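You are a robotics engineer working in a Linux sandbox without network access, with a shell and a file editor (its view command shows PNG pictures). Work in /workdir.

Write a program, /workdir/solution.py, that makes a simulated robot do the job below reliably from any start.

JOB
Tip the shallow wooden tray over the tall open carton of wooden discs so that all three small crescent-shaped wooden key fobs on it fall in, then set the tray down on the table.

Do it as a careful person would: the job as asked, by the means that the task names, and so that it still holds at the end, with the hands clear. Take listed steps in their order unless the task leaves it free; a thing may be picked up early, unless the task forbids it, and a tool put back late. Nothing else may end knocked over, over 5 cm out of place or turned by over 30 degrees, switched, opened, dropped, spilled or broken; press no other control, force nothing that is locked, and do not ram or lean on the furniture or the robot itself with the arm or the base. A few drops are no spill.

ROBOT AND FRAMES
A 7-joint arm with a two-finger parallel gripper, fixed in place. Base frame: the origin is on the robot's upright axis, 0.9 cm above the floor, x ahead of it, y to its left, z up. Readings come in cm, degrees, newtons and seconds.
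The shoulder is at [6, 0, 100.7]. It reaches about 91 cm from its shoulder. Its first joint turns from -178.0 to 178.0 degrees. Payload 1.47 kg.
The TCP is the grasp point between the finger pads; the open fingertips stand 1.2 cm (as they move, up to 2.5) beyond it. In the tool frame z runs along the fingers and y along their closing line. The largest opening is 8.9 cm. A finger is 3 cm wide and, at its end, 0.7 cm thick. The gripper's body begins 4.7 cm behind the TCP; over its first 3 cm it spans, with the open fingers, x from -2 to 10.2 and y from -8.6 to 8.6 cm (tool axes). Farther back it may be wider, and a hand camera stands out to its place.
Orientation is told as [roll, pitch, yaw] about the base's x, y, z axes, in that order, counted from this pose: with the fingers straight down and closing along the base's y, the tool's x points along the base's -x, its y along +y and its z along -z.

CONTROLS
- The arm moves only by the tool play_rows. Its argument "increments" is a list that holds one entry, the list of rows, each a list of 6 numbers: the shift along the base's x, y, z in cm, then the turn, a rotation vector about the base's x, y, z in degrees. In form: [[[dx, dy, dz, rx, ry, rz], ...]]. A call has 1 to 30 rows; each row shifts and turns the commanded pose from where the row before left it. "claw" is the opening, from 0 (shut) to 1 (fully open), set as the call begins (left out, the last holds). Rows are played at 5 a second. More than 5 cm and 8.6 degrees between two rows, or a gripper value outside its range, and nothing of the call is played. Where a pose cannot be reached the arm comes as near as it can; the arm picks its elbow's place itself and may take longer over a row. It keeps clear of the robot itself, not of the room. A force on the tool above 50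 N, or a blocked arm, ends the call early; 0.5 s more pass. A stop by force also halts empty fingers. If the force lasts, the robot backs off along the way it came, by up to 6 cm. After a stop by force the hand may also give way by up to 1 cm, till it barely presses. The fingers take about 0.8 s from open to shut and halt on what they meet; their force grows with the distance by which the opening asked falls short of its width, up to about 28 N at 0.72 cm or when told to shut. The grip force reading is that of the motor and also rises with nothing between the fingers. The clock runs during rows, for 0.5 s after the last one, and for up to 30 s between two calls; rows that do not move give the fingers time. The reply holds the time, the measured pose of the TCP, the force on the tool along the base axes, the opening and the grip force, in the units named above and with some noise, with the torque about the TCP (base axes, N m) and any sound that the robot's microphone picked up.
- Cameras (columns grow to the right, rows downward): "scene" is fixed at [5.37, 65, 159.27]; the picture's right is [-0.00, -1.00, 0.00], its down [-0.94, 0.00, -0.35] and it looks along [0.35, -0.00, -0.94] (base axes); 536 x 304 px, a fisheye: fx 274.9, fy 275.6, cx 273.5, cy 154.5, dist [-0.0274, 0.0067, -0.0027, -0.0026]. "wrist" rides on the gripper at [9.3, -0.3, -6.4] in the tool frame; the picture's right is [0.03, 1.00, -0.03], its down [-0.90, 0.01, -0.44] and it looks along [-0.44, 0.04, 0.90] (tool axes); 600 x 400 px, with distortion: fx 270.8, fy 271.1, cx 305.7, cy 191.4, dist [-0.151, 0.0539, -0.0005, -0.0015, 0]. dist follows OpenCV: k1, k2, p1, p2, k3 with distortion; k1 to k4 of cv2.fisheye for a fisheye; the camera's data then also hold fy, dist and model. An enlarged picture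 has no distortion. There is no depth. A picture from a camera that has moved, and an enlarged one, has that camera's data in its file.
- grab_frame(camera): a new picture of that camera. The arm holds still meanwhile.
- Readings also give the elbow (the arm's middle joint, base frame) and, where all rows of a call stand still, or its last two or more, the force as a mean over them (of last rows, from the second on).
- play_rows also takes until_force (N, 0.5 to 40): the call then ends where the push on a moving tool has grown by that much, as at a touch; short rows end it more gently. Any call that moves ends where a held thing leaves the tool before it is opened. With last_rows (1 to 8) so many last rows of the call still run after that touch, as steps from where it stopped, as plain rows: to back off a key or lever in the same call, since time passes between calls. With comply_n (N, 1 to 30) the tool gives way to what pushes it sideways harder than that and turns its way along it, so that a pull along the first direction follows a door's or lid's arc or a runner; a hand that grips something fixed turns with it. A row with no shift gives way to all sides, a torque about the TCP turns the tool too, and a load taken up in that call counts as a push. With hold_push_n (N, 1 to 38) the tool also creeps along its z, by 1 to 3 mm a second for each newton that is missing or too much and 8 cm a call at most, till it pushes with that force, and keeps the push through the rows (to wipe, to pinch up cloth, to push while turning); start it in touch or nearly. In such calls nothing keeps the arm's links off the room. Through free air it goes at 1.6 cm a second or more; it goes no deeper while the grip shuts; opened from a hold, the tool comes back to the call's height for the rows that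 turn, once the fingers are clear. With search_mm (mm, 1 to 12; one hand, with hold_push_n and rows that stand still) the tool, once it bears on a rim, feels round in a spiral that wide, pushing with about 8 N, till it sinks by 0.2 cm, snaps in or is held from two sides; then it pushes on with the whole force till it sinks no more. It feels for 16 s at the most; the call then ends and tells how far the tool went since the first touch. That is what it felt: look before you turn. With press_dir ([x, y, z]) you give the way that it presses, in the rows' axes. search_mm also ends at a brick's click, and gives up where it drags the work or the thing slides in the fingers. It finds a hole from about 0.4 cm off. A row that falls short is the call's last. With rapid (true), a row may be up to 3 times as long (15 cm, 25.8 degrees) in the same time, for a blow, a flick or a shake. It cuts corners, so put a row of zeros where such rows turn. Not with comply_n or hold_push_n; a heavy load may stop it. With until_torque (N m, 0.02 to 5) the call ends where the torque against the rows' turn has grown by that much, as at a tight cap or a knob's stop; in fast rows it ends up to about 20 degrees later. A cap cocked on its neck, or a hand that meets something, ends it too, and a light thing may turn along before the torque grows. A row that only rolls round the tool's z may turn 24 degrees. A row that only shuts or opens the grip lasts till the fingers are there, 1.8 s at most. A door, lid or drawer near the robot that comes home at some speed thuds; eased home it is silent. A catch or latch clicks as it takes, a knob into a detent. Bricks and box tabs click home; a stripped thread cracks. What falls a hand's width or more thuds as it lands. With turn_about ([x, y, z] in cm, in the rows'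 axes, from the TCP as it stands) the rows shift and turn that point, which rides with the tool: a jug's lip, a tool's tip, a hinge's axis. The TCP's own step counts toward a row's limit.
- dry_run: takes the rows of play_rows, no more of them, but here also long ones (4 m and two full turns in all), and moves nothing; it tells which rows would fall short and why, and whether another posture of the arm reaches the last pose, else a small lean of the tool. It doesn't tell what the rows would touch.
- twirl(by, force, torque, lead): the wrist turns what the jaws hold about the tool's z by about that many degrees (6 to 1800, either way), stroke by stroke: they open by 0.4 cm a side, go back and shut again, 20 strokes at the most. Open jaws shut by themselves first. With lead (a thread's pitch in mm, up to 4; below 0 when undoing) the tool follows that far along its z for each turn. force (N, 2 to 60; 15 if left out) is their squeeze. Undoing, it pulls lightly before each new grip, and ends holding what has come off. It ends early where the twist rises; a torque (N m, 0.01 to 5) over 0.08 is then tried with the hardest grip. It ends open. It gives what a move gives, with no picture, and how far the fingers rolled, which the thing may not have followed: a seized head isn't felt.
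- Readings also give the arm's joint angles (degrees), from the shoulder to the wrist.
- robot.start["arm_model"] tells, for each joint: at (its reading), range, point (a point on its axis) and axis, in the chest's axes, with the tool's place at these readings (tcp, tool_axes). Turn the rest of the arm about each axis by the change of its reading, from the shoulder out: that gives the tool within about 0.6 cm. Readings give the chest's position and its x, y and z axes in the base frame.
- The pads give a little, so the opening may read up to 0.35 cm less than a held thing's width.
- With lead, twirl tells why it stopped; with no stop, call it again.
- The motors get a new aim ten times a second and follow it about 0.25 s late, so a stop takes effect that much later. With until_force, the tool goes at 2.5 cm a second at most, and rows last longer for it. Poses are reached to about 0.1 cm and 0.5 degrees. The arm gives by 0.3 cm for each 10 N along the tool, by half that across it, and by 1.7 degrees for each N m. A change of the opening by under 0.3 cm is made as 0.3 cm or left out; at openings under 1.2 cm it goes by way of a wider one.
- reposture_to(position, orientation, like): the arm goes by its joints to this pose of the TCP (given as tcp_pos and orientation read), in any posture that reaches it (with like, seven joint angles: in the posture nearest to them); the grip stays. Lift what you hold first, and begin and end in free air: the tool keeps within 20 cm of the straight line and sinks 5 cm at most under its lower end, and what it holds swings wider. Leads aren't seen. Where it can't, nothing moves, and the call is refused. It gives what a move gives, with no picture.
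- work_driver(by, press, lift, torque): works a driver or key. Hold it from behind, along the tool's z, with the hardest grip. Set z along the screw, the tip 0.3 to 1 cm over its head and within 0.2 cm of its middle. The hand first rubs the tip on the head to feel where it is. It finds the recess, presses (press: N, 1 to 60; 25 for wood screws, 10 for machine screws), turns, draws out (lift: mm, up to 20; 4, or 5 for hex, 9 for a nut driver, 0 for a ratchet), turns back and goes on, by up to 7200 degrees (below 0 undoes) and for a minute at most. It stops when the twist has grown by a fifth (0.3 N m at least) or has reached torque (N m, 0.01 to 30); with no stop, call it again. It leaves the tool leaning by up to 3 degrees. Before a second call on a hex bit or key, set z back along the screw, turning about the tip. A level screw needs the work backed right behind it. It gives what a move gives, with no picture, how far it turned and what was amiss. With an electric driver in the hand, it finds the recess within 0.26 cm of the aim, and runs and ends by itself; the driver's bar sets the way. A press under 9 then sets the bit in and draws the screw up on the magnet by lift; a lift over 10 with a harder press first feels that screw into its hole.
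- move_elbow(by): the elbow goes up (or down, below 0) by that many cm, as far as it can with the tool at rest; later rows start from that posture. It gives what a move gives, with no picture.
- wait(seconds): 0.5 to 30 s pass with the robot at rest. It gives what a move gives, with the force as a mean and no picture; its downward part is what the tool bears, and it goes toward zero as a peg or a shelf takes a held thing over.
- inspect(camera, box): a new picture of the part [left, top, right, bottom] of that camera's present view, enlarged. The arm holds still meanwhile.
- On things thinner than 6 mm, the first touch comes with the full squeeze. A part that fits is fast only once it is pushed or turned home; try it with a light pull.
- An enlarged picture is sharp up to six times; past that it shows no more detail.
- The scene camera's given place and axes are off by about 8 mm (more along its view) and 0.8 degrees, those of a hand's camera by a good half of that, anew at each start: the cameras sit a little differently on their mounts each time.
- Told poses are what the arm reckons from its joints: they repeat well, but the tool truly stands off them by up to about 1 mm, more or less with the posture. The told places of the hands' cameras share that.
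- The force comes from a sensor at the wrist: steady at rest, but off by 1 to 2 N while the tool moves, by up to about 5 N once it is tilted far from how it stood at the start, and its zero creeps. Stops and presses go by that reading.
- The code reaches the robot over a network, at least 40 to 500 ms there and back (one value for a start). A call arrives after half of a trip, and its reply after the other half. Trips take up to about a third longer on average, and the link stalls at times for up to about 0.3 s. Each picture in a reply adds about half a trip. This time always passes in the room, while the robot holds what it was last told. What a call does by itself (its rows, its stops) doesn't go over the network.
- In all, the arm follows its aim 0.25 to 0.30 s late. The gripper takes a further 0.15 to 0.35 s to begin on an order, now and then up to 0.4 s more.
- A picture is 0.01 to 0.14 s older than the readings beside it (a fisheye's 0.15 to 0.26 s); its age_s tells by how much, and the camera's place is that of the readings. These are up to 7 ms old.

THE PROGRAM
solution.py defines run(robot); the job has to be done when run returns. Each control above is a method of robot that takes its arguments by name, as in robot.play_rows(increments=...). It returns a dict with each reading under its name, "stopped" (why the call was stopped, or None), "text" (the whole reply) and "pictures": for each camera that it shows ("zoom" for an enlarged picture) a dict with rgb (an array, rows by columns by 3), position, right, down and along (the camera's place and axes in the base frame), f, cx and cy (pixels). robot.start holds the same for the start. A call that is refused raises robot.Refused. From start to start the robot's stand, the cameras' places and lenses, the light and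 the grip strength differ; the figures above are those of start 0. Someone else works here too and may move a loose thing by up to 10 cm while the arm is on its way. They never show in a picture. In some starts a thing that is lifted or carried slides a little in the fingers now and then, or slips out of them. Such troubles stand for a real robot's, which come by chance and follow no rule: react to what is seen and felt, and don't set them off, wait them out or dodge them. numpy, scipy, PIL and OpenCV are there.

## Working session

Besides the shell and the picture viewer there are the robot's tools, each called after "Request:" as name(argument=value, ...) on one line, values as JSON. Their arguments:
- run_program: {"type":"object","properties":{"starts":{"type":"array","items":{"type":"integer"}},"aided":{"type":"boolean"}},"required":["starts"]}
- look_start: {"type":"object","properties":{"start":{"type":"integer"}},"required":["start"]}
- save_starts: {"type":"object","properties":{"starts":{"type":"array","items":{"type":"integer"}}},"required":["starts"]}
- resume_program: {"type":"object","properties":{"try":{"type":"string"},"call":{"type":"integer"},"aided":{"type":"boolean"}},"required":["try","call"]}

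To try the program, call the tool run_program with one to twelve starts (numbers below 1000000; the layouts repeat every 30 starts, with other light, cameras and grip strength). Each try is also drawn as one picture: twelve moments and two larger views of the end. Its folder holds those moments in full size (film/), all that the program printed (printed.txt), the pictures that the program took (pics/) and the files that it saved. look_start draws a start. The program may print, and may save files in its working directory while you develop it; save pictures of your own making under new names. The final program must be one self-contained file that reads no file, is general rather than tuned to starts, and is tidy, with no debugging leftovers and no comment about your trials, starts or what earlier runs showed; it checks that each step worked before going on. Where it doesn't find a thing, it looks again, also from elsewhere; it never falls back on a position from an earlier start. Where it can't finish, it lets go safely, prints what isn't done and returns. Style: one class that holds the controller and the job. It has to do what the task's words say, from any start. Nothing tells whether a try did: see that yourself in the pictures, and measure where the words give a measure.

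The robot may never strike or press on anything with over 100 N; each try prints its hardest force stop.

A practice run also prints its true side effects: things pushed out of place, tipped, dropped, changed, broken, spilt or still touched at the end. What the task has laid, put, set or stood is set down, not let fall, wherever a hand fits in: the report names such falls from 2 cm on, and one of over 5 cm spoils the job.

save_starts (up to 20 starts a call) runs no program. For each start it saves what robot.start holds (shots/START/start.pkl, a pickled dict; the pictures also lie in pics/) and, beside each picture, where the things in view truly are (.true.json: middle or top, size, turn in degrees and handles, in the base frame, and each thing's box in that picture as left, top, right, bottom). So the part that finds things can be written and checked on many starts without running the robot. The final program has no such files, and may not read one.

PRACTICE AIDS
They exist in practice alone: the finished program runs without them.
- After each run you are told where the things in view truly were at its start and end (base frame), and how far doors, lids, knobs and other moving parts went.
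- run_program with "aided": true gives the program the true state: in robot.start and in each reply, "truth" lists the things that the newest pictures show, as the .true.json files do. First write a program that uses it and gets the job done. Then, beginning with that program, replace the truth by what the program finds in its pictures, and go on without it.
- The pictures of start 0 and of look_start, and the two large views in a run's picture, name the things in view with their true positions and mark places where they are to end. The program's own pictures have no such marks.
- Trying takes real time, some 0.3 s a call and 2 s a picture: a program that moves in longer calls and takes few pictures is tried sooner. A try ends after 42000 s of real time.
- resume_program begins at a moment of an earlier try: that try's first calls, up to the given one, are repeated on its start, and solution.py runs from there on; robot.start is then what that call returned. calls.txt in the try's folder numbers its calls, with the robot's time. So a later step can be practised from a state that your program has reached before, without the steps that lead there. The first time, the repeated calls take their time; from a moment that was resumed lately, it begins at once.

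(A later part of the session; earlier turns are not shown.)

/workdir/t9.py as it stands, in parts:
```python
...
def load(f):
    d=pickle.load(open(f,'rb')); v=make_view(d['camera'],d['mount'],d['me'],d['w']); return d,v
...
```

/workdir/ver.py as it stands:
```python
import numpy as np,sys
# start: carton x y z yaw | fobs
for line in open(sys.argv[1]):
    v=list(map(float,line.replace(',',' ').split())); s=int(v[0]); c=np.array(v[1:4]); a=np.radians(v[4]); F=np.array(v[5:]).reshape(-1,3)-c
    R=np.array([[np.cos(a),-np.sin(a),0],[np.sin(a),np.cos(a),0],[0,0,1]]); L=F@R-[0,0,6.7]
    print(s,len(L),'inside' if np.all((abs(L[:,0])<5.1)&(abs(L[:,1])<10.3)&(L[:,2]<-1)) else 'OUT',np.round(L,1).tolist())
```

Request:
run_program(starts=[230,231,232,233,234,235,236,237,238,239])

```text
start 230: the program ran to its end; ended at 73 s after 51 calls; force stops 0; side effects: none; picture: runs/041_start230/film.png
truly, at the start (base frame, cm): wooden drying tray middle [16.0, 49.3, 77.6], turned -24.0 degrees; open carton middle [43.8, 47.5, 83.2], turned -36.0 degrees; wooden key fob middle [16.1, 49.3, 77.4], turned 66.0 degrees; wooden key fob middle [12.4, 50.9, 77.4], turned 66.0 degrees; wooden key fob middle [19.7, 47.7, 77.4], turned 66.0 degrees
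truly, at the end (base frame, cm): wooden drying tray middle [16.0, 49.5, 77.6], turned -24.0 degrees; open carton middle [43.8, 47.5, 83.2], turned -36.0 degrees; wooden key fob middle [45.4, 44.7, 84.6], turned 24.0 degrees; wooden key fob middle [44.6, 42.2, 83.9], turned 54.0 degrees; wooden key fob middle [44.1, 46.3, 85.3], turned 51.0 degrees; white tape strip middle [42.0, 44.0, 84.6], turned 30.0 degrees; narrow-taped wooden blank middle [42.8, 43.8, 84.2], turned -35.0 degrees; wooden blank middle [44.1, 44.8, 83.7], turned 34.0 degrees; wooden blank middle [43.8, 49.0, 84.1], turned 172.0 degrees; white tape strip middle [47.2, 48.7, 84.5], turned -30.0 degrees; wooden blank middle [44.9, 47.1, 83.8], turned 38.0 degrees; wooden blank middle [45.0, 45.7, 83.5], turned 98.0 degrees; wide-taped wooden blank middle [47.5, 48.9, 84.3], turned -35.0 degrees; wooden blank middle [43.7, 46.6, 82.5], turned 21.0 degrees; wooden blank middle [39.5, 46.0, 81.9], turned 60.0 degrees; wooden blank middle [38.8, 45.1, 81.0], turned 148.0 degrees
Done: the fobs are tipped into the carton and the tray is on the table.

start 231: the program ran to its end; ended at 90 s after 59 calls; force stops 0; side effects: none; picture: runs/041_start231/film.png
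truly, at the start (base frame, cm): wooden drying tray middle [22.4, 49.4, 78.4], turned -70.0 degrees; open carton middle [51.5, 38.5, 84.0], turned -49.0 degrees; wooden key fob middle [22.5, 49.3, 78.2], turned 20.0 degrees; wooden key fob middle [21.1, 53.1, 78.2], turned 20.0 degrees; wooden key fob middle [23.8, 45.6, 78.2], turned 20.0 degrees
truly, at the end (base frame, cm): wooden drying tray middle [22.5, 49.4, 78.4], turned -70.0 degrees; open carton middle [51.5, 38.5, 84.0], turned -49.0 degrees; wooden key fob middle [51.2, 34.3, 85.1], turned 18.0 degrees; wooden key fob middle [49.5, 31.9, 84.3], turned 41.0 degrees; wooden key fob middle [51.5, 36.5, 85.7], turned 41.0 degrees; white tape strip middle [48.4, 34.5, 84.9], turned 21.0 degrees; narrow-taped wooden blank middle [49.1, 34.2, 84.6], turned -43.0 degrees; wooden blank middle [51.0, 35.7, 84.4], turned 22.0 degrees; wooden blank middle [51.8, 39.9, 84.9], turned 159.0 degrees; white tape strip middle [54.9, 39.0, 85.4], turned -46.0 degrees; wooden blank middle [50.7, 34.7, 84.3], turned -8.0 degrees; wooden blank middle [52.4, 37.9, 84.6], turned 25.0 degrees; wooden blank middle [52.2, 36.5, 84.3], turned 86.0 degrees; wide-taped wooden blank middle [55.2, 39.0, 85.2], turned -51.0 degrees; wooden blank middle [51.2, 37.7, 83.3], turned 7.0 degrees; wooden blank middle [47.0, 38.1, 82.7], turned 47.0 degrees
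Done: the fobs are tipped into the carton and the tray is on the table.

start 232: the program ran to its end; ended at 83 s after 58 calls; force stops 0; side effects: none; picture: runs/041_start232/film.png
truly, at the start (base frame, cm): wooden drying tray middle [26.6, 43.9, 79.3], turned -39.0 degrees; open carton middle [55.8, 38.5, 84.9], turned -44.0 degrees; wooden key fob middle [26.7, 43.8, 79.1], turned 51.0 degrees; wooden key fob middle [23.6, 46.4, 79.1], turned 51.0 degrees; wooden key fob middle [29.8, 41.3, 79.1], turned 51.0 degrees
truly, at the end (base frame, cm): wooden drying tray middle [26.6, 43.9, 79.3], turned -40.0 degrees; open carton middle [55.8, 38.5, 84.9], turned -44.0 degrees; wooden key fob middle [55.2, 34.3, 86.0], turned -16.0 degrees; wooden key fob middle [54.0, 32.1, 85.3], turned -80.0 degrees; wooden key fob middle [57.9, 36.8, 86.2], turned 137.0 degrees; white tape strip middle [53.4, 35.3, 86.2], turned 20.0 degrees; narrow-taped wooden blank middle [54.1, 35.0, 85.8], turned -45.0 degrees; white tape strip middle [59.3, 39.2, 86.2], turned -44.0 degrees; wooden blank middle [55.9, 39.9, 85.7], turned 163.0 degrees; wooden blank middle [55.6, 35.8, 85.3], turned 25.0 degrees; wooden blank middle [56.8, 37.9, 85.4], turned 29.0 degrees; wooden blank middle [55.3, 34.7, 85.2], turned -7.0 degrees; wide-taped wooden blank middle [59.6, 39.3, 86.0], turned -49.0 degrees; wooden blank middle [56.6, 36.5, 85.2], turned 90.0 degrees; wooden blank middle [55.5, 37.7, 84.1], turned 12.0 degrees; wooden blank middle [51.3, 37.7, 83.5], turned 52.0 degrees
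Done: the fobs are tipped into the carton and the tray is on the table.

start 233: the program ran to its end; ended at 131 s after 101 calls; force stops 0; side effects: none; picture: runs/041_start233/film.png
truly, at the start (base frame, cm): wooden drying tray middle [33.8, 48.2, 78.4], turned -63.0 degrees; open carton middle [60.3, 40.3, 84.0], turned -48.0 degrees; wooden key fob middle [33.8, 48.1, 78.2], turned 27.0 degrees; wooden key fob middle [32.0, 51.7, 78.2], turned 27.0 degrees; wooden key fob middle [35.6, 44.6, 78.2], turned 27.0 degrees
truly, at the end (base frame, cm): wooden drying tray middle [33.7, 48.3, 78.4], turned -63.0 degrees; open carton middle [60.3, 40.3, 84.0], turned -48.0 degrees; wooden key fob middle [62.5, 38.5, 85.3], turned -34.0 degrees; wooden key fob middle [58.8, 33.1, 84.4], turned -137.0 degrees; wooden key fob middle [64.8, 39.8, 85.6], turned 81.0 degrees; white tape strip middle [57.8, 37.0, 85.4], turned 18.0 degrees; narrow-taped wooden blank middle [58.6, 36.6, 84.9], turned -47.0 degrees; wooden blank middle [60.5, 41.7, 84.9], turned 160.0 degrees; white tape strip middle [63.7, 40.8, 85.4], turned -46.0 degrees; wooden blank middle [60.0, 37.5, 84.5], turned 23.0 degrees; wooden blank middle [59.7, 36.5, 84.4], turned -9.0 degrees; wooden blank middle [61.3, 39.6, 84.6], turned 27.0 degrees; wide-taped wooden blank middle [64.0, 40.9, 85.2], turned -51.0 degrees; wooden blank middle [61.0, 38.3, 84.3], turned 87.0 degrees; wooden blank middle [60.0, 39.4, 83.3], turned 8.0 degrees; wooden blank middle [55.8, 39.7, 82.7], turned 48.0 degrees
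Trouble: the tray left the fingers.
Trouble: the tray left the fingers.
Done: the fobs are tipped into the carton and the tray is on the table.

start 234: the program ran to its end; ended at 89 s after 58 calls; force stops 0; side effects: none; picture: runs/041_start234/film.png
truly, at the start (base frame, cm): wooden drying tray middle [20.0, 49.8, 79.2], turned -48.0 degrees; open carton middle [50.0, 45.4, 84.9], turned -41.0 degrees; wooden key fob middle [20.1, 49.7, 79.0], turned 42.0 degrees; wooden key fob middle [17.4, 52.7, 79.0], turned 42.0 degrees; wooden key fob middle [22.7, 46.7, 79.0], turned 42.0 degrees; white tape strip middle [47.8, 42.2, 86.2], turned 25.0 degrees; narrow-taped wooden blank middle [48.6, 41.9, 85.9], turned -41.0 degrees; wooden blank middle [49.8, 41.6, 85.3], turned -3.0 degrees; wooden blank middle [50.0, 42.7, 85.4], turned 30.0 degrees
truly, at the end (base frame, cm): wooden drying tray middle [20.0, 49.8, 79.2], turned -48.0 degrees; open carton middle [50.0, 45.4, 84.9], turned -41.0 degrees; wooden key fob middle [52.4, 42.5, 85.7], turned 49.0 degrees; wooden key fob middle [48.9, 38.5, 85.2], turned 49.0 degrees; wooden key fob middle [51.7, 43.9, 86.8], turned -1.0 degrees; white tape strip middle [47.8, 42.1, 86.3], turned 25.0 degrees; narrow-taped wooden blank middle [48.6, 41.8, 85.9], turned -41.0 degrees; wooden blank middle [50.0, 42.6, 85.3], turned 30.0 degrees; wooden blank middle [49.8, 41.6, 85.2], turned -2.0 degrees; wooden blank middle [50.0, 46.8, 85.7], turned 167.0 degrees; white tape strip middle [53.3, 46.4, 86.2], turned -38.0 degrees; wooden blank middle [51.0, 44.9, 85.4], turned 34.0 degrees; wooden blank middle [50.9, 43.5, 85.2], turned 94.0 degrees; wide-taped wooden blank middle [53.6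, 46.5, 86.0], turned -43.0 degrees; wooden blank middle [49.8, 44.5, 84.1], turned 16.0 degrees; wooden blank middle [45.5, 44.3, 83.6], turned 56.0 degrees
Done: the fobs are tipped into the carton and the tray is on the table.

start 235: the program ran to its end; ended at 89 s after 59 calls; force stops 0; side effects: none; picture: runs/041_start235/film.png
truly, at the start (base frame, cm): wooden drying tray middle [29.2, 39.6, 77.7], turned -37.0 degrees; open carton middle [55.8, 31.6, 83.3], turned -49.0 degrees; wooden key fob middle [29.2, 39.6, 77.5], turned 53.0 degrees; wooden key fob middle [26.1, 42.0, 77.5], turned 53.0 degrees; wooden key fob middle [32.4, 37.2, 77.5], turned 53.0 degrees
truly, at the end (base frame, cm): wooden drying tray middle [29.1, 39.7, 77.7], turned -37.0 degrees; open carton middle [55.8, 31.6, 83.3], turned -49.0 degrees; wooden key fob middle [55.0, 26.0, 84.6], turned 41.0 degrees; wooden key fob middle [55.5, 26.4, 83.8], turned 41.0 degrees; wooden key fob middle [58.1, 28.7, 84.2], turned 26.0 degrees; white tape strip middle [53.2, 28.6, 84.6], turned 17.0 degrees; narrow-taped wooden blank middle [53.9, 28.2, 84.2], turned -49.0 degrees; wooden blank middle [56.1, 33.0, 84.1], turned 159.0 degrees; white tape strip middle [59.3, 32.0, 84.6], turned -46.0 degrees; wooden blank middle [55.4, 28.9, 83.7], turned 22.0 degrees; wooden blank middle [56.8, 31.0, 83.8], turned 25.0 degrees; wooden blank middle [55.1, 27.9, 83.6], turned -10.0 degrees; wide-taped wooden blank middle [59.6, 32.1, 84.4], turned -51.0 degrees; wooden blank middle [56.5, 29.6, 83.6], turned 86.0 degrees; wooden blank middle [55.5, 30.8, 82.6], turned 8.0 degrees; wooden blank middle [51.3, 31.1, 82.0], turned 47.0 degrees
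Done: the fobs are tipped into the carton and the tray is on the table.

start 236: the program ran to its end; ended at 91 s after 66 calls; force stops 0; side effects: none; picture: runs/041_start236/film.png
truly, at the start (base frame, cm): wooden drying tray middle [22.3, 47.1, 77.9], turned -54.0 degrees; open carton middle [50.4, 44.4, 83.5], turned -37.0 degrees; wooden key fob middle [22.3, 47.0, 77.7], turned 36.0 degrees; wooden key fob middle [19.9, 50.2, 77.7], turned 36.0 degrees; wooden key fob middle [24.7, 43.8, 77.7], turned 36.0 degrees
truly, at the end (base frame, cm): wooden drying tray middle [22.3, 47.2, 77.9], turned -53.0 degrees; open carton middle [50.4, 44.4, 83.5], turned -37.0 degrees; wooden key fob middle [50.7, 38.6, 84.8], turned 53.0 degrees; wooden key fob middle [49.5, 38.4, 84.1], turned -53.0 degrees; wooden key fob middle [51.5, 40.3, 85.2], turned 16.0 degrees; white tape strip middle [48.4, 41.0, 84.8], turned 28.0 degrees; narrow-taped wooden blank middle [49.2, 40.7, 84.4], turned -37.0 degrees; wooden blank middle [50.4, 45.8, 84.4], turned 170.0 degrees; white tape strip middle [53.6, 45.5, 84.9], turned -35.0 degrees; wooden blank middle [50.6, 41.6, 84.0], turned 32.0 degrees; wooden blank middle [51.5, 43.9, 84.1], turned 36.0 degrees; wooden blank middle [50.5, 40.5, 83.9], turned 0.0 degrees; wide-taped wooden blank middle [53.9, 45.6, 84.7], turned -39.0 degrees; wooden blank middle [51.5, 42.5, 83.9], turned 98.0 degrees; wooden blank middle [50.3, 43.5, 82.8], turned 19.0 degrees; wooden blank middle [46.1, 43.0, 82.2], turned 59.0 degrees
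Done: the fobs are tipped into the carton and the tray is on the table.

start 237: the program ran to its end; ended at 84 s after 58 calls; force stops 0; side effects: none; picture: runs/041_start237/film.png
truly, at the start (base frame, cm): wooden drying tray middle [18.1, 51.4, 78.0], turned -30.0 degrees; open carton middle [49.1, 41.6, 83.7], turned -46.0 degrees; wooden key fob middle [18.2, 51.3, 77.8], turned 60.0 degrees; wooden key fob middle [14.8, 53.3, 77.8], turned 60.0 degrees; wooden key fob middle [21.7, 49.3, 77.8], turned 60.0 degrees
truly, at the end (base frame, cm): wooden drying tray middle [18.2, 51.6, 78.0], turned -31.0 degrees; open carton middle [49.1, 41.6, 83.7], turned -46.0 degrees; wooden key fob middle [49.3, 38.2, 85.0], turned 11.0 degrees; wooden key fob middle [48.7, 36.1, 84.2], turned 44.0 degrees; wooden key fob middle [49.6, 39.4, 86.0], turned 7.0 degrees; white tape strip middle [46.6, 38.6, 85.1], turned 19.0 degrees; narrow-taped wooden blank middle [47.3, 38.3, 84.6], turned -46.0 degrees; white tape strip middle [52.4, 42.3, 85.0], turned -43.0 degrees; wooden blank middle [48.8, 38.9, 84.1], turned 24.0 degrees; wooden blank middle [49.3, 43.0, 84.5], turned 162.0 degrees; wooden blank middle [50.0, 41.0, 84.2], turned 28.0 degrees; wide-taped wooden blank middle [52.7, 42.4, 84.8], turned -48.0 degrees; wooden blank middle [49.8, 39.6, 83.9], turned 88.0 degrees; wooden blank middle [48.8, 40.8, 82.9], turned 10.0 degrees; wooden blank middle [44.5, 41.0, 82.4], turned 50.0 degrees; wooden blank middle [54.2, 45.9, 83.6], turned -43.0 degrees
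Done: the fobs are tipped into the carton and the tray is on the table.

start 238: the program ran to its end; ended at 97 s after 58 calls; force stops 0; side effects: none; picture: runs/041_start238/film.png
truly, at the start (base frame, cm): wooden drying tray middle [21.0, 48.2, 78.6], turned -35.0 degrees; open carton middle [50.9, 41.4, 84.2], turned -41.0 degrees; wooden key fob middle [21.1, 48.2, 78.4], turned 55.0 degrees; wooden key fob middle [17.8, 50.5, 78.4], turned 55.0 degrees; wooden key fob middle [24.4, 45.9, 78.4], turned 55.0 degrees
truly, at the end (base frame, cm): wooden drying tray middle [21.0, 48.3, 78.6], turned -35.0 degrees; open carton middle [50.9, 41.4, 84.2], turned -41.0 degrees; wooden key fob middle [51.1, 37.7, 85.5], turned 19.0 degrees; wooden key fob middle [50.7, 35.5, 84.6], turned 49.0 degrees; wooden key fob middle [53.7, 40.7, 86.3], turned -21.0 degrees; white tape strip middle [48.7, 38.0, 85.6], turned 25.0 degrees; narrow-taped wooden blank middle [49.5, 37.8, 85.2], turned -41.0 degrees; wooden blank middle [50.9, 38.6, 84.6], turned 30.0 degrees; wooden blank middle [50.7, 37.6, 84.6], turned -2.0 degrees; wooden blank middle [50.9, 42.8, 85.0], turned 167.0 degrees; white tape strip middle [54.2, 42.3, 85.6], turned -38.0 degrees; wooden blank middle [51.9, 40.9, 84.7], turned 33.0 degrees; wooden blank middle [51.8, 39.5, 84.5], turned 94.0 degrees; wide-taped wooden blank middle [54.5, 42.4, 85.3], turned -43.0 degrees; wooden blank middle [50.7, 40.5, 83.5], turned 16.0 degrees; wooden blank middle [46.4, 40.3, 82.9], turned 55.0 degrees
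Done: the fobs are tipped into the carton and the tray is on the table.

start 239: the program ran to its end; ended at 138 s after 94 calls; force stops 0; side effects: none; picture: runs/041_start239/film.png
truly, at the start (base frame, cm): wooden drying tray middle [25.1, 48.3, 78.6], turned -48.0 degrees; open carton middle [53.9, 42.4, 84.3], turned -45.0 degrees; wooden key fob middle [25.1, 48.2, 78.4], turned 42.0 degrees; wooden key fob middle [22.5, 51.2, 78.4], turned 42.0 degrees; wooden key fob middle [27.8, 45.2, 78.4], turned 42.0 degrees
truly, at the end (base frame, cm): wooden drying tray middle [25.1, 48.4, 78.6], turned -49.0 degrees; open carton middle [53.9, 42.4, 84.3], turned -45.0 degrees; wooden key fob middle [56.1, 39.4, 85.1], turned 45.0 degrees; wooden key fob middle [53.0, 37.8, 85.2], turned -35.0 degrees; wooden key fob middle [54.8, 40.7, 86.0], turned 61.0 degrees; white tape strip middle [51.4, 39.2, 85.6], turned 21.0 degrees; narrow-taped wooden blank middle [52.2, 38.9, 85.2], turned -45.0 degrees; white tape strip middle [57.4, 43.0, 85.6], turned -41.0 degrees; wooden blank middle [54.1, 43.8, 85.1], turned 162.0 degrees; wooden blank middle [53.7, 39.6, 84.7], turned 25.0 degrees; wooden blank middle [53.4, 38.6, 84.6], turned -7.0 degrees; wooden blank middle [54.9, 41.8, 84.8], turned 29.0 degrees; wide-taped wooden blank middle [57.7, 43.1, 85.4], turned -46.0 degrees; wooden blank middle [54.7, 40.4, 84.5], turned 89.0 degrees; wooden blank middle [53.6, 41.5, 83.5], turned 11.0 degrees; wooden blank middle [49.4, 41.6, 82.9], turned 51.0 degrees
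Trouble: the tray left the fingers.
Trouble: the tray left the fingers.
Done: the fobs are tipped into the carton and the tray is on the table.
```

```bash
cd /workdir && cat > r040.txt <<'E'
220 51.2, 50.7, 83.8 -40 53.9, 48.0, 85.6 50.9, 44.6, 84.2 52.4, 49.4, 85.6
221 50.6, 42.9, 83.3 -44 54.3, 41.2, 84.2 47.6, 35.1, 83.1 44.4, 41.4, 81.3
222 53.2, 43.0, 84.2 -46 53.1, 38.7, 85.2 51.4, 36.1, 84.4 53.8, 40.2, 86.2
223 48.1, 42.3, 83.4 -41 47.4, 37.3, 84.2 46.3, 35.0, 83.6 50.1, 39.3, 84.6
224 57.0, 41.4, 84.3 -46 58.9, 38.1, 85.1 54.2, 33.5, 84.6 58.2, 39.8, 86.0
225 47.9, 50.6, 85.1 -39 50.6, 47.3, 86.5 45.9, 44.1, 85.5 41.9, 48.7, 83.3
226 52.3, 44.9, 84.1 -41 50.4, 36.5, 84.4 51.9, 39.6, 84.6 52.6, 44.4, 86.3
227 52.3, 39.6, 85.1 -42 50.5, 33.8, 86.3 50.8, 32.5, 85.3 54.1, 37.8, 86.4
228 51.9, 43.4, 85.2 -42 52.3, 39.8, 86.5 51.6, 37.6, 85.7 52.9, 41.0, 87.3
229 51.4, 38.9, 84.9 -47 51.8, 35.6, 86.3 50.9, 33.4, 85.4 51.5, 37.8, 86.9
230 43.8, 47.5, 83.2 -36 45.4, 44.7, 84.6 44.6, 42.2, 83.9 44.1, 46.3, 85.3
231 51.5, 38.5, 84.0 -49 51.2, 34.3, 85.1 49.5, 31.9, 84.3 51.5, 36.5, 85.7
232 55.8, 38.5, 84.9 -44 55.2, 34.3, 86.0 54.0, 32.1, 85.3 57.9, 36.8, 86.2
233 60.3, 40.3, 84.0 -48 62.5, 38.5, 85.3 58.8, 33.1, 84.4 64.8, 39.8, 85.6
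234 50.0, 45.4, 84.9 -41 52.4, 42.5, 85.7 48.9, 38.5, 85.2 51.7, 43.9, 86.8
235 55.8, 31.6, 83.3 -49 55.0, 26.0, 84.6 55.5, 26.4, 83.8 58.1, 28.7, 84.2
236 50.4, 44.4, 83.5 -37 50.7, 38.6, 84.8 49.5, 38.4, 84.1 51.5, 40.3, 85.2
237 49.1, 41.6, 83.7 -46 49.3, 38.2, 85.0 48.7, 36.1, 84.2 49.6, 39.4, 86.0
238 50.9, 41.4, 84.2 -41 51.1, 37.7, 85.5 50.7, 35.5, 84.6 53.7, 40.7, 86.3
239 53.9, 42.4, 84.3 -45 56.1, 39.4, 85.1 53.0, 37.8, 85.2 54.8, 40.7, 86.0
E
python3 ver.py r040.txt
python3 - <<'E'
import json,glob,numpy as np,cv2
ims=[]
for d in sorted(glob.glob('runs/039_*')+glob.glob('runs/04[01]_*')):
    P=sorted(glob.glob(d+'/pics/*_wrist.png'))
    if 'left the fingers' in open(d+'/printed.txt').read():
        print(d[-3:],[round(json.load(open(p[:-3]+'json'))['position'][2]) for p in P])
    im=cv2.imread(P[-1])[60:400,0:430]; im=cv2.resize(im,(258,204),interpolation=cv2.INTER_AREA); cv2.putText(im,d[-3:],(3,16),0,.55,(0,255,255),1); ims.append(im)
cv2.imwrite('m.png',np.vstack([np.hstack(ims[i:i+6]) for i in range(0,30,6)]))
E
cmp solution.py dev/main.py && cmp solution.py runs/041_start239/solution.py && echo same
```

```text
220 3 inside [[3.8, -0.3, -4.9], [3.7, -4.9, -6.3], [1.8, -0.2, -4.9]]
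221 3 inside [[3.8, 1.3, -5.8], [3.3, -7.7, -6.9], [-3.4, -5.4, -8.7]]
222 3 inside [[3.0, -3.1, -5.7], [3.7, -6.1, -6.5], [2.4, -1.5, -4.7]]
223 3 inside [[2.8, -4.2, -5.9], [3.4, -6.7, -6.5], [3.5, -1.0, -5.5]]
224 3 inside [[3.7, -0.9, -5.9], [3.7, -7.5, -6.4], [2.0, -0.2, -5.0]]
225 3 inside [[4.2, -0.9, -5.3], [2.5, -6.3, -6.3], [-3.5, -5.3, -8.5]]
226 3 inside [[4.1, -7.6, -6.4], [3.2, -4.3, -6.2], [0.6, -0.2, -4.5]]
227 3 inside [[2.5, -5.5, -5.5], [3.6, -6.3, -6.5], [2.5, -0.1, -5.4]]
228 3 inside [[2.7, -2.4, -5.4], [3.7, -4.5, -6.2], [2.3, -1.1, -4.6]]
229 3 inside [[2.7, -2.0, -5.3], [3.7, -4.1, -6.2], [0.9, -0.7, -4.7]]
230 3 inside [[2.9, -1.3, -5.3], [3.8, -3.8, -6.0], [0.9, -0.8, -4.6]]
231 3 inside [[3.0, -3.0, -5.6], [3.7, -5.8, -6.4], [1.5, -1.3, -5.0]]
232 3 inside [[2.5, -3.4, -5.6], [3.2, -5.9, -6.3], [2.7, 0.2, -5.4]]
233 3 inside [[2.8, 0.4, -5.4], [4.3, -5.9, -6.3], [3.4, 3.0, -5.1]]
234 3 inside [[3.7, -0.6, -5.9], [3.7, -5.9, -6.4], [2.3, -0.0, -4.8]]
235 3 inside [[3.7, -4.3, -5.4], [3.7, -3.6, -6.2], [3.7, -0.2, -5.8]]
236 3 inside [[3.7, -4.5, -5.4], [2.9, -5.3, -6.1], [3.3, -2.6, -5.0]]
237 3 inside [[2.6, -2.2, -5.4], [3.7, -4.1, -6.2], [1.9, -1.2, -4.4]]
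238 3 inside [[2.6, -2.7, -5.4], [3.7, -4.6, -6.3], [2.6, 1.3, -4.6]]
239 3 inside [[3.7, -0.6, -5.9], [2.6, -3.9, -5.8], [1.8, -0.6, -5.0]]
213 [136, 133, 133, 110, 120, 107, 96, 92, 109, 120, 107, 96, 92, 95, 109, 109, 106, 109, 96, 109, 120]
219 [130, 133, 133, 133, 133, 109, 120, 106, 95, 91, 108, 120, 106, 95, 91, 94, 108, 109, 107, 110, 108, 119, 106, 95, 108, 108, 119, 106, 95, 91, 94, 108, 120]
227 [127, 133, 133, 133, 133, 110, 121, 108, 96, 93, 110, 121, 108, 97, 93, 96, 110, 110, 107, 110, 96, 110, 121]
228 [124, 133, 133, 133, 133, 110, 122, 108, 97, 93, 110, 121, 108, 96, 93, 96, 109, 109, 107, 110, 110, 110, 121, 107, 96, 93, 96, 109, 121]
229 [132, 133, 133, 133, 133, 109, 121, 107, 96, 92, 109, 121, 107, 96, 92, 95, 109, 109, 107, 109, 96, 109, 121]
233 [129, 133, 133, 133, 133, 108, 120, 106, 95, 91, 108, 120, 106, 95, 91, 108, 120, 106, 95, 91, 94, 109, 109, 106, 109, 96, 108, 120]
239 [133, 133, 133, 109, 120, 106, 95, 91, 109, 120, 106, 95, 91, 94, 109, 109, 107, 109, 109, 120, 106, 95, 91, 94, 109, 120]
same
```

View /workdir/m.png

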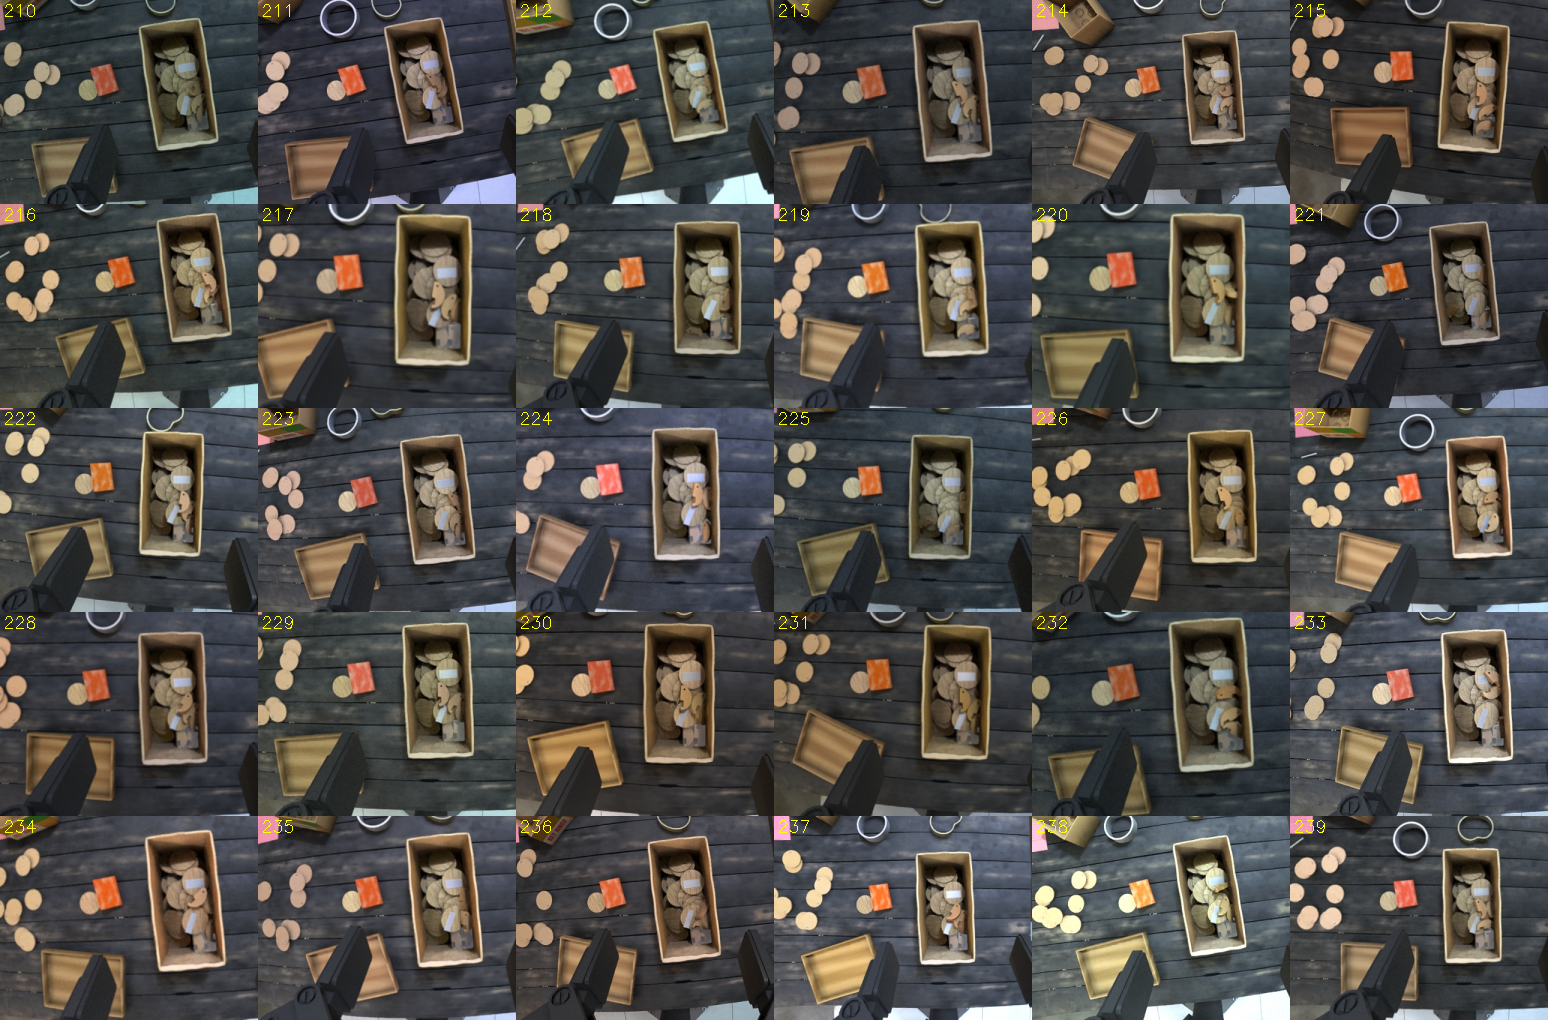

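```bash
cd /workdir && grep -h "left the tool" runs/0[23][0-9]_*/log.txt | sed -E 's/ J \[[^]]*\]//; s/; the commanded pose is//' | awk '{print $1,$3,$6,$15}' | tr '\n' ';' | cut -c1-1500; echo; for s in 040_start228 041_start239; do echo $s; awk '$1>=52 && $1<=80' runs/$s/calls.txt | tr '\n' ';'; echo; done; cp solution.py dev/final.py; cat > solution.py <<'E'
def run(robot):
    print(robot.start["text"][:900].replace("\n", " | "))
E
```

```text
84.7 5 83.38] 5:;25.6 5 84.06] 5:;49.4 5 84.01] 5:;72.1 5 84.03] 5:;36.0 15 83.75] 8:;89.2 19 103.37] 16:;111.2 5 83.82] 5:;40.4 12 83.37] 6:;33.9 5 83.82] 5:;41.0 13 83.0] 8:;69.6 9 83.08] 9:;135.5 5 85.49] 5:;177.8 5 83.04] 5:;70.8 5 84.75] 5:;34.8 10 82.84] 6:;60.6 5 82.9] 5:;37.8 5 83.79] 5:;56.0 14 83.24] 11:;75.0 13 84.0] 13:;99.9 5 83.93] 5:;165.6 13 83.99] 10:;38.3 5 83.56] 5:;39.4 5 83.59] 5:;30.5 5 84.21] 5:;60.2 19 98.96] 19:;88.5 5 82.98] 5:;129.7 5 83.04] 5:;39.4 13 84.02] 12:;26.5 14 83.55] 7:;42.2 13 83.25] 13:;356.3 9 83.7] 9:;88.3 16 82.98] 7:;29.1 5 83.77] 5:;58.1 12 83.78] 6:;48.7 5 83.94] 5:;

040_start228
52 64.2 s play_rows;53 64.3 s grab_frame;54 66.8 s play_rows;55 66.9 s grab_frame;56 69.3 s play_rows;57 69.4 s grab_frame;58 76.4 s play_rows;59 76.6 s grab_frame;60 78.9 s play_rows;61 82.0 s play_rows;62 87.1 s play_rows;63 89.0 s play_rows;64 93.4 s play_rows;65 93.6 s grab_frame;66 96.2 s play_rows;67 97.5 s play_rows;68 99.0 s play_rows;69 99.1 s dry_run;70 103.0 s play_rows;71 103.2 s grab_frame;72 103.5 s dry_run;73 104.8 s play_rows;74 105.0 s grab_frame;75 105.3 s dry_run;76 107.4 s play_rows;77 108.8 s reposture_to;78 109.0 s grab_frame;79 109.5 s dry_run;80 109.6 s dry_run;
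041_start239
52 73.8 s play_rows;53 73.9 s grab_frame;54 76.3 s play_rows;55 79.4 s play_rows;56 84.5 s play_rows;57 86.2 s play_rows;58 90.5 s play_rows;59 90.7 s grab_frame;60 93.8 s play_rows;61 95.8 s play_rows;62 97.3 s play_rows;63 97.4 s dry_run;64 101.3 s play_rows;65 102.7 s reposture_to;66 102.8 s grab_frame;67 103.2 s dry_run;68 105.5 s play_rows;69 105.6 s grab_frame;70 106.0 s dry_run;71 106.2 s dry_run;72 109.5 s play_rows;73 109.7 s grab_frame;74 111.2 s play_rows;75 111.4 s grab_frame;76 112.6 s play_rows;77 116.0 s play_rows;78 116.9 s play_rows;79 118.8 s play_rows;80 119.0 s grab_frame;
```

Request:
resume_program(try="039_start219", call=67)

```text
start 219: the program ran to its end; ended at 91 s after 0 calls; force stops 0; side effects: none; picture: runs/042_start219/film.png
truly, at the start (base frame, cm): wooden drying tray middle [21.2, 54.4, 78.4], turned -47.0 degrees; open carton middle [50.8, 49.9, 84.0], turned -36.0 degrees; wooden key fob middle [21.2, 54.3, 78.2], turned 43.0 degrees; wooden key fob middle [18.5, 57.2, 78.2], turned 43.0 degrees; wooden key fob middle [24.0, 51.4, 78.2], turned 43.0 degrees
truly, at the end (base frame, cm): wooden drying tray middle [30.3, 53.6, 78.4], turned -40.0 degrees; open carton middle [50.8, 49.9, 84.0], turned -36.0 degrees; wooden key fob middle [51.1, 45.9, 85.2], turned -10.0 degrees; wooden key fob middle [48.2, 42.2, 83.8], turned -21.0 degrees; wooden key fob middle [52.8, 46.3, 85.6], turned 58.0 degrees; wooden blank middle [34.4, 64.0, 77.4], turned -18.0 degrees; wooden blank middle [44.7, 45.3, 79.3], turned 135.0 degrees; wooden blank middle [45.8, 47.4, 81.8], turned 148.0 degrees; folded sandpaper middle [39.3, 62.5, 78.3], its own corners [[35.6, 60.8, 77.3], [36.3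, 60.4, 80.4], [39.1, 66.1, 80.4], [38.4, 66.5, 77.3]], 53% lying open; wooden blank middle [46.5, 48.4, 82.7], turned 60.0 degrees; white tape strip middle [48.9, 46.4, 85.4], turned 30.0 degrees; narrow-taped wooden blank middle [49.7, 46.3, 85.0], turned -36.0 degrees; shrink-wrapped fob pack middle [48.4, 42.0, 80.5], turned -36.0 degrees; wooden blank middle [50.8, 51.3, 84.9], turned 172.0 degrees; sanded wooden disc middle [14.2, 69.2, 77.7], turned -30.0 degrees; sanded wooden disc middle [12.7, 68.1, 77.4], turned -30.0 degrees
clock: 90.8 | tcp_pos: [26.25, 49.07, 85.84] | orientation: [0.0, 45.7, 144.1] | ft_force: [-0.7, 0.7, 0.2] | moment: [-0.06, -0.06, 0.0] | width: 0.0 | grasp_force: 20.3 | joint angles: [79.6, 35.6, 5.2, 91.6, -41.5, 83.3, 137.1] | elbow: [9.38, 21.0, 121.51] | joints allow a turn about the tool's z of: [40.0, -320.0] | chest position: [0.01, 0.02, 100.69] | chest axes: [[1.0, 0.0, 0.0], [0.0, 1.0, 0.0], [0.0, 0.0, 1.0]] | stopped in row 7: the held thing left the tool; the commanded pose is now the measured one
```

Request:
resume_program(try="040_start228", call=67)

```text
start 228: the program ran to its end; ended at 98 s after 0 calls; force stops 0; side effects: none; picture: runs/043_start228/film.png
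truly, at the start (base frame, cm): wooden drying tray middle [24.5, 48.3, 79.6], turned -46.0 degrees; open carton middle [51.9, 43.4, 85.2], turned -42.0 degrees; wooden key fob middle [24.6, 48.3, 79.4], turned 44.0 degrees; wooden key fob middle [21.8, 51.2, 79.4], turned 44.0 degrees; wooden key fob middle [27.3, 45.4, 79.4], turned 44.0 degrees; white tape strip middle [49.6, 40.3, 86.6], turned 24.0 degrees; narrow-taped wooden blank middle [50.4, 40.0, 86.2], turned -42.0 degrees; wooden blank middle [51.7, 39.6, 85.6], turned -4.0 degrees; wooden blank middle [51.8, 40.7, 85.7], turned 29.0 degrees; wooden blank middle [52.8, 41.5, 85.6], turned 94.0 degrees; shrink-wrapped fob pack middle [48.7, 35.9, 81.7], turned -42.0 degrees; wooden blank middle [47.4, 42.4, 83.9], turned 55.0 degrees; wooden blank middle [52.9, 42.9, 85.8], turned 33.0 degrees; wooden blank middle [52.0, 44.8, 86.0], turned 166.0 degrees; wooden blank middle [51.7, 42.5, 84.5], turned 15.0 degrees; wooden blank middle [51.4, 38.9, 82.7], turned 166.0 degrees
truly, at the end (base frame, cm): wooden drying tray middle [29.8, 49.2, 79.6], turned -46.0 degrees; open carton middle [51.9, 43.4, 85.2], turned -42.0 degrees; wooden key fob middle [52.3, 39.8, 86.5], turned 12.0 degrees; wooden key fob middle [51.6, 37.6, 85.7], turned 48.0 degrees; wooden key fob middle [52.9, 41.0, 87.3], turned 14.0 degrees; sanded wooden disc middle [20.2, 67.5, 78.6], turned -23.0 degrees; sanded wooden disc middle [22.0, 67.3, 78.9], turned -22.0 degrees; wooden blank middle [37.0, 59.2, 78.6], turned -24.0 degrees; sanded wooden disc middle [21.6, 71.3, 79.0], turned 11.0 degrees; folded sandpaper middle [41.7, 57.1, 79.5], its own corners [[37.8, 55.8, 78.5], [38.5, 55.4, 81.6], [41.9, 60.8, 81.6], [41.2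, 61.2, 78.5]], 53% lying open; sanded wooden disc middle [27.2, 71.0, 78.6], turned -44.0 degrees; sanded wooden disc middle [22.1, 73.1, 79.0], turned 11.0 degrees; shrink-wrapped fob pack middle [48.7, 35.9, 81.7], turned -42.0 degrees; narrow-taped wooden blank middle [50.4, 39.9, 86.2], turned -42.0 degrees; sanded wooden disc middle [19.7, 78.1, 78.6], turned -11.0 degrees; sanded wooden disc middle [28.2, 79.3, 79.1], turned 1.0 degrees
clock: 97.5 | tcp_pos: [17.72, 45.72, 86.73] | orientation: [0.3, 42.9, 134.1] | ft_force: [-0.8, -1.1, 0.6] | moment: [0.15, -0.05, 0.15] | width: 0.0 | grasp_force: 19.3 | joint angles: [71.2, 32.9, 23.2, 94.8, -37.5, 92.8, 152.3] | elbow: [10.51, 19.59, 122.7] | joints allow a turn about the tool's z of: [30.0, -340.0] | chest position: [-0.01, -0.01, 100.71] | chest axes: [[1.0, 0.0, 0.0], [0.0, 1.0, 0.0], [0.0, 0.0, 1.0]] | stopped in row 4: the held thing left the tool; the commanded pose is now the measured one
```

Request:
resume_program(try="041_start239", call=61)

```text
start 239: the program ran to its end; ended at 96 s after 0 calls; force stops 0; side effects: none; picture: runs/044_start239/film.png
truly, at the start (base frame, cm): wooden drying tray middle [25.1, 48.3, 78.6], turned -48.0 degrees; open carton middle [53.9, 42.4, 84.3], turned -45.0 degrees; wooden key fob middle [25.1, 48.2, 78.4], turned 42.0 degrees; wooden key fob middle [22.5, 51.2, 78.4], turned 42.0 degrees; wooden key fob middle [27.8, 45.2, 78.4], turned 42.0 degrees
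truly, at the end (base frame, cm): wooden drying tray middle [24.7, 48.6, 78.6], turned -49.0 degrees; open carton middle [53.9, 42.4, 84.3], turned -45.0 degrees; wooden key fob middle [56.1, 39.4, 85.1], turned 45.0 degrees; wooden key fob middle [53.0, 37.8, 85.2], turned -35.0 degrees; wooden key fob middle [54.8, 40.7, 86.0], turned 61.0 degrees; wooden blank middle [39.9, 59.0, 77.7], turned -28.0 degrees; folded sandpaper middle [44.6, 56.7, 78.5], its own corners [[40.6, 55.6, 77.6], [41.3, 55.1, 80.7], [45.0, 60.3, 80.7], [44.3, 60.8, 77.6]], 53% lying open; white tape strip middle [51.4, 39.2, 85.6], turned 21.0 degrees; shrink-wrapped fob pack middle [50.2, 35.0, 80.8], turned -45.0 degrees; narrow-taped wooden blank middle [52.2, 38.9, 85.2], turned -45.0 degrees; wooden blank middle [53.6, 41.5, 83.5], turned 11.0 degrees; wooden blank middle [53.1, 37.9, 81.7], turned 163.0 degrees; wooden blank middle [53.7, 39.6, 84.7], turned 25.0 degrees; wooden blank middle [54.1, 43.8, 85.1], turned 162.0 degrees; wooden blank middle [54.7, 40.4, 84.5], turned 89.0 degrees; wooden blank middle [54.9, 41.8, 84.8], turned 29.0 degrees
clock: 95.8 | tcp_pos: [19.3, 44.7, 84.76] | orientation: [-0.1, 42.9, 131.2] | ft_force: [-0.6, 0.4, 0.4] | moment: [0.06, -0.02, 0.0] | width: 0.0 | grasp_force: 17.3 | joint angles: [79.3, 31.9, 10.0, 97.6, -32.4, 87.2, 150.5] | elbow: [8.79, 19.7, 122.8] | joints allow a turn about the tool's z of: [30.0, -340.0] | chest position: [0.0, -0.0, 100.71] | chest axes: [[1.0, 0.0, 0.0], [0.0, 1.0, 0.0], [0.0, 0.0, 1.0]] | stopped in row 5: the held thing left the tool; the commanded pose is now the measured one
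```

```bash
cd /workdir && cp dev/final.py solution.py && md5sum solution.py dev/main.py runs/039_start210/solution.py runs/041_start239/solution.py && python3 -c "import solution; print(solution.run)" && wc -l solution.py && grep -c "left the fingers" runs/039_*/printed.txt runs/04[01]_*/printed.txt | grep -v ":0"; cat runs/039_*/printed.txt runs/04[01]_*/printed.txt | sort | uniq -c
```

```text
d1dfb0752f084424ad0a6a7919ef5fd8  solution.py
d1dfb0752f084424ad0a6a7919ef5fd8  dev/main.py
d1dfb0752f084424ad0a6a7919ef5fd8  runs/039_start210/solution.py
d1dfb0752f084424ad0a6a7919ef5fd8  runs/041_start239/solution.py
<function run at 0x7fb2927bc860>
906 solution.py
runs/039_start213/printed.txt:1
runs/039_start219/printed.txt:2
runs/040_start227/printed.txt:1
runs/040_start228/printed.txt:2
runs/040_start229/printed.txt:1
runs/041_start233/printed.txt:2
runs/041_start239/printed.txt:2
     30 Done: the fobs are tipped into the carton and the tray is on the table.
      1 Trouble: the tray isn't where it was.
     11 Trouble: the tray left the fingers.
```

Request:
run_program(starts=[302,323])

```text
start 302: the program ran to its end; ended at 86 s after 58 calls; force stops 0; side effects: none; picture: runs/045_start302/film.png
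truly, at the start (base frame, cm): wooden drying tray middle [35.2, 46.3, 78.5], turned -43.0 degrees; open carton middle [62.5, 37.5, 84.1], turned -49.0 degrees; wooden key fob middle [35.3, 46.2, 78.3], turned 47.0 degrees; wooden key fob middle [32.4, 49.0, 78.3], turned 47.0 degrees; wooden key fob middle [38.2, 43.5, 78.3], turned 47.0 degrees
truly, at the end (base frame, cm): wooden drying tray middle [35.9, 45.4, 78.5], turned -44.0 degrees; open carton middle [62.5, 37.5, 84.1], turned -49.0 degrees; wooden key fob middle [61.5, 33.1, 85.2], turned -45.0 degrees; wooden key fob middle [60.2, 30.2, 84.5], turned -142.0 degrees; wooden key fob middle [63.8, 33.8, 85.3], turned 17.0 degrees; white tape strip middle [59.7, 34.4, 85.5], turned 19.0 degrees; narrow-taped wooden blank middle [60.5, 34.1, 85.1], turned -46.0 degrees; white tape strip middle [66.0, 37.9, 85.5], turned -47.0 degrees; wooden blank middle [62.1, 34.7, 84.6], turned 22.0 degrees; wooden blank middle [62.8, 38.9, 85.0], turned 159.0 degrees; wooden blank middle [61.7, 33.7, 84.5], turned -8.0 degrees; wooden blank middle [63.5, 36.8, 84.7], turned 25.0 degrees; wide-taped wooden blank middle [66.3, 38.0, 85.3], turned -51.0 degrees; wooden blank middle [63.2, 35.5, 84.4], turned 85.0 degrees; wooden blank middle [62.2, 36.7, 83.4], turned 7.0 degrees; wooden blank middle [58.0, 37.0, 82.8], turned 47.0 degrees
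Done: the fobs are tipped into the carton and the tray is on the table.

start 323: the program ran to its end; ended at 87 s after 60 calls; force stops 0; side effects: none; picture: runs/045_start323/film.png
truly, at the start (base frame, cm): wooden drying tray middle [33.8, 48.2, 78.4], turned -63.0 degrees; open carton middle [60.3, 40.3, 84.0], turned -48.0 degrees; wooden key fob middle [33.8, 48.1, 78.2], turned 27.0 degrees; wooden key fob middle [32.0, 51.7, 78.2], turned 27.0 degrees; wooden key fob middle [35.6, 44.6, 78.2], turned 27.0 degrees
truly, at the end (base frame, cm): wooden drying tray middle [33.7, 48.3, 78.4], turned -63.0 degrees; open carton middle [60.3, 40.3, 84.0], turned -48.0 degrees; wooden key fob middle [60.1, 36.3, 85.2], turned 8.0 degrees; wooden key fob middle [58.0, 33.6, 84.4], turned -95.0 degrees; wooden key fob middle [61.1, 38.1, 85.8], turned -6.0 degrees; white tape strip middle [57.7, 37.4, 85.4], turned 16.0 degrees; narrow-taped wooden blank middle [58.4, 37.0, 85.0], turned -50.0 degrees; wooden blank middle [60.0, 37.6, 84.5], turned 21.0 degrees; wooden blank middle [59.7, 36.5, 84.4], turned -11.0 degrees; white tape strip middle [63.7, 40.8, 85.4], turned -47.0 degrees; wooden blank middle [60.5, 41.7, 84.9], turned 160.0 degrees; wooden blank middle [61.2, 39.6, 84.6], turned 26.0 degrees; wooden blank middle [61.0, 38.3, 84.4], turned 86.0 degrees; wide-taped wooden blank middle [64.0, 40.9, 85.2], turned -51.0 degrees; wooden blank middle [60.0, 39.4, 83.3], turned 8.0 degrees; wooden blank middle [55.8, 39.7, 82.7], turned 48.0 degrees
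Done: the fobs are tipped into the carton and the tray is on the table.
```

```bash
cd /workdir && cat > r045.txt <<'E'
302 62.5, 37.5, 84.1 -49 61.5, 33.1, 85.2 60.2, 30.2, 84.5 63.8, 33.8, 85.3
323 60.3, 40.3, 84.0 -48 60.1, 36.3, 85.2 58.0, 33.6, 84.4 61.1, 38.1, 85.8
E
python3 ver.py r045.txt; md5sum solution.py
```

```text
302 3 inside [[2.7, -3.6, -5.6], [4.0, -6.5, -6.3], [3.6, -1.4, -5.5]]
323 3 inside [[2.8, -2.8, -5.5], [3.4, -6.2, -6.3], [2.2, -0.9, -4.9]]
d1dfb0752f084424ad0a6a7919ef5fd8  solution.py
```

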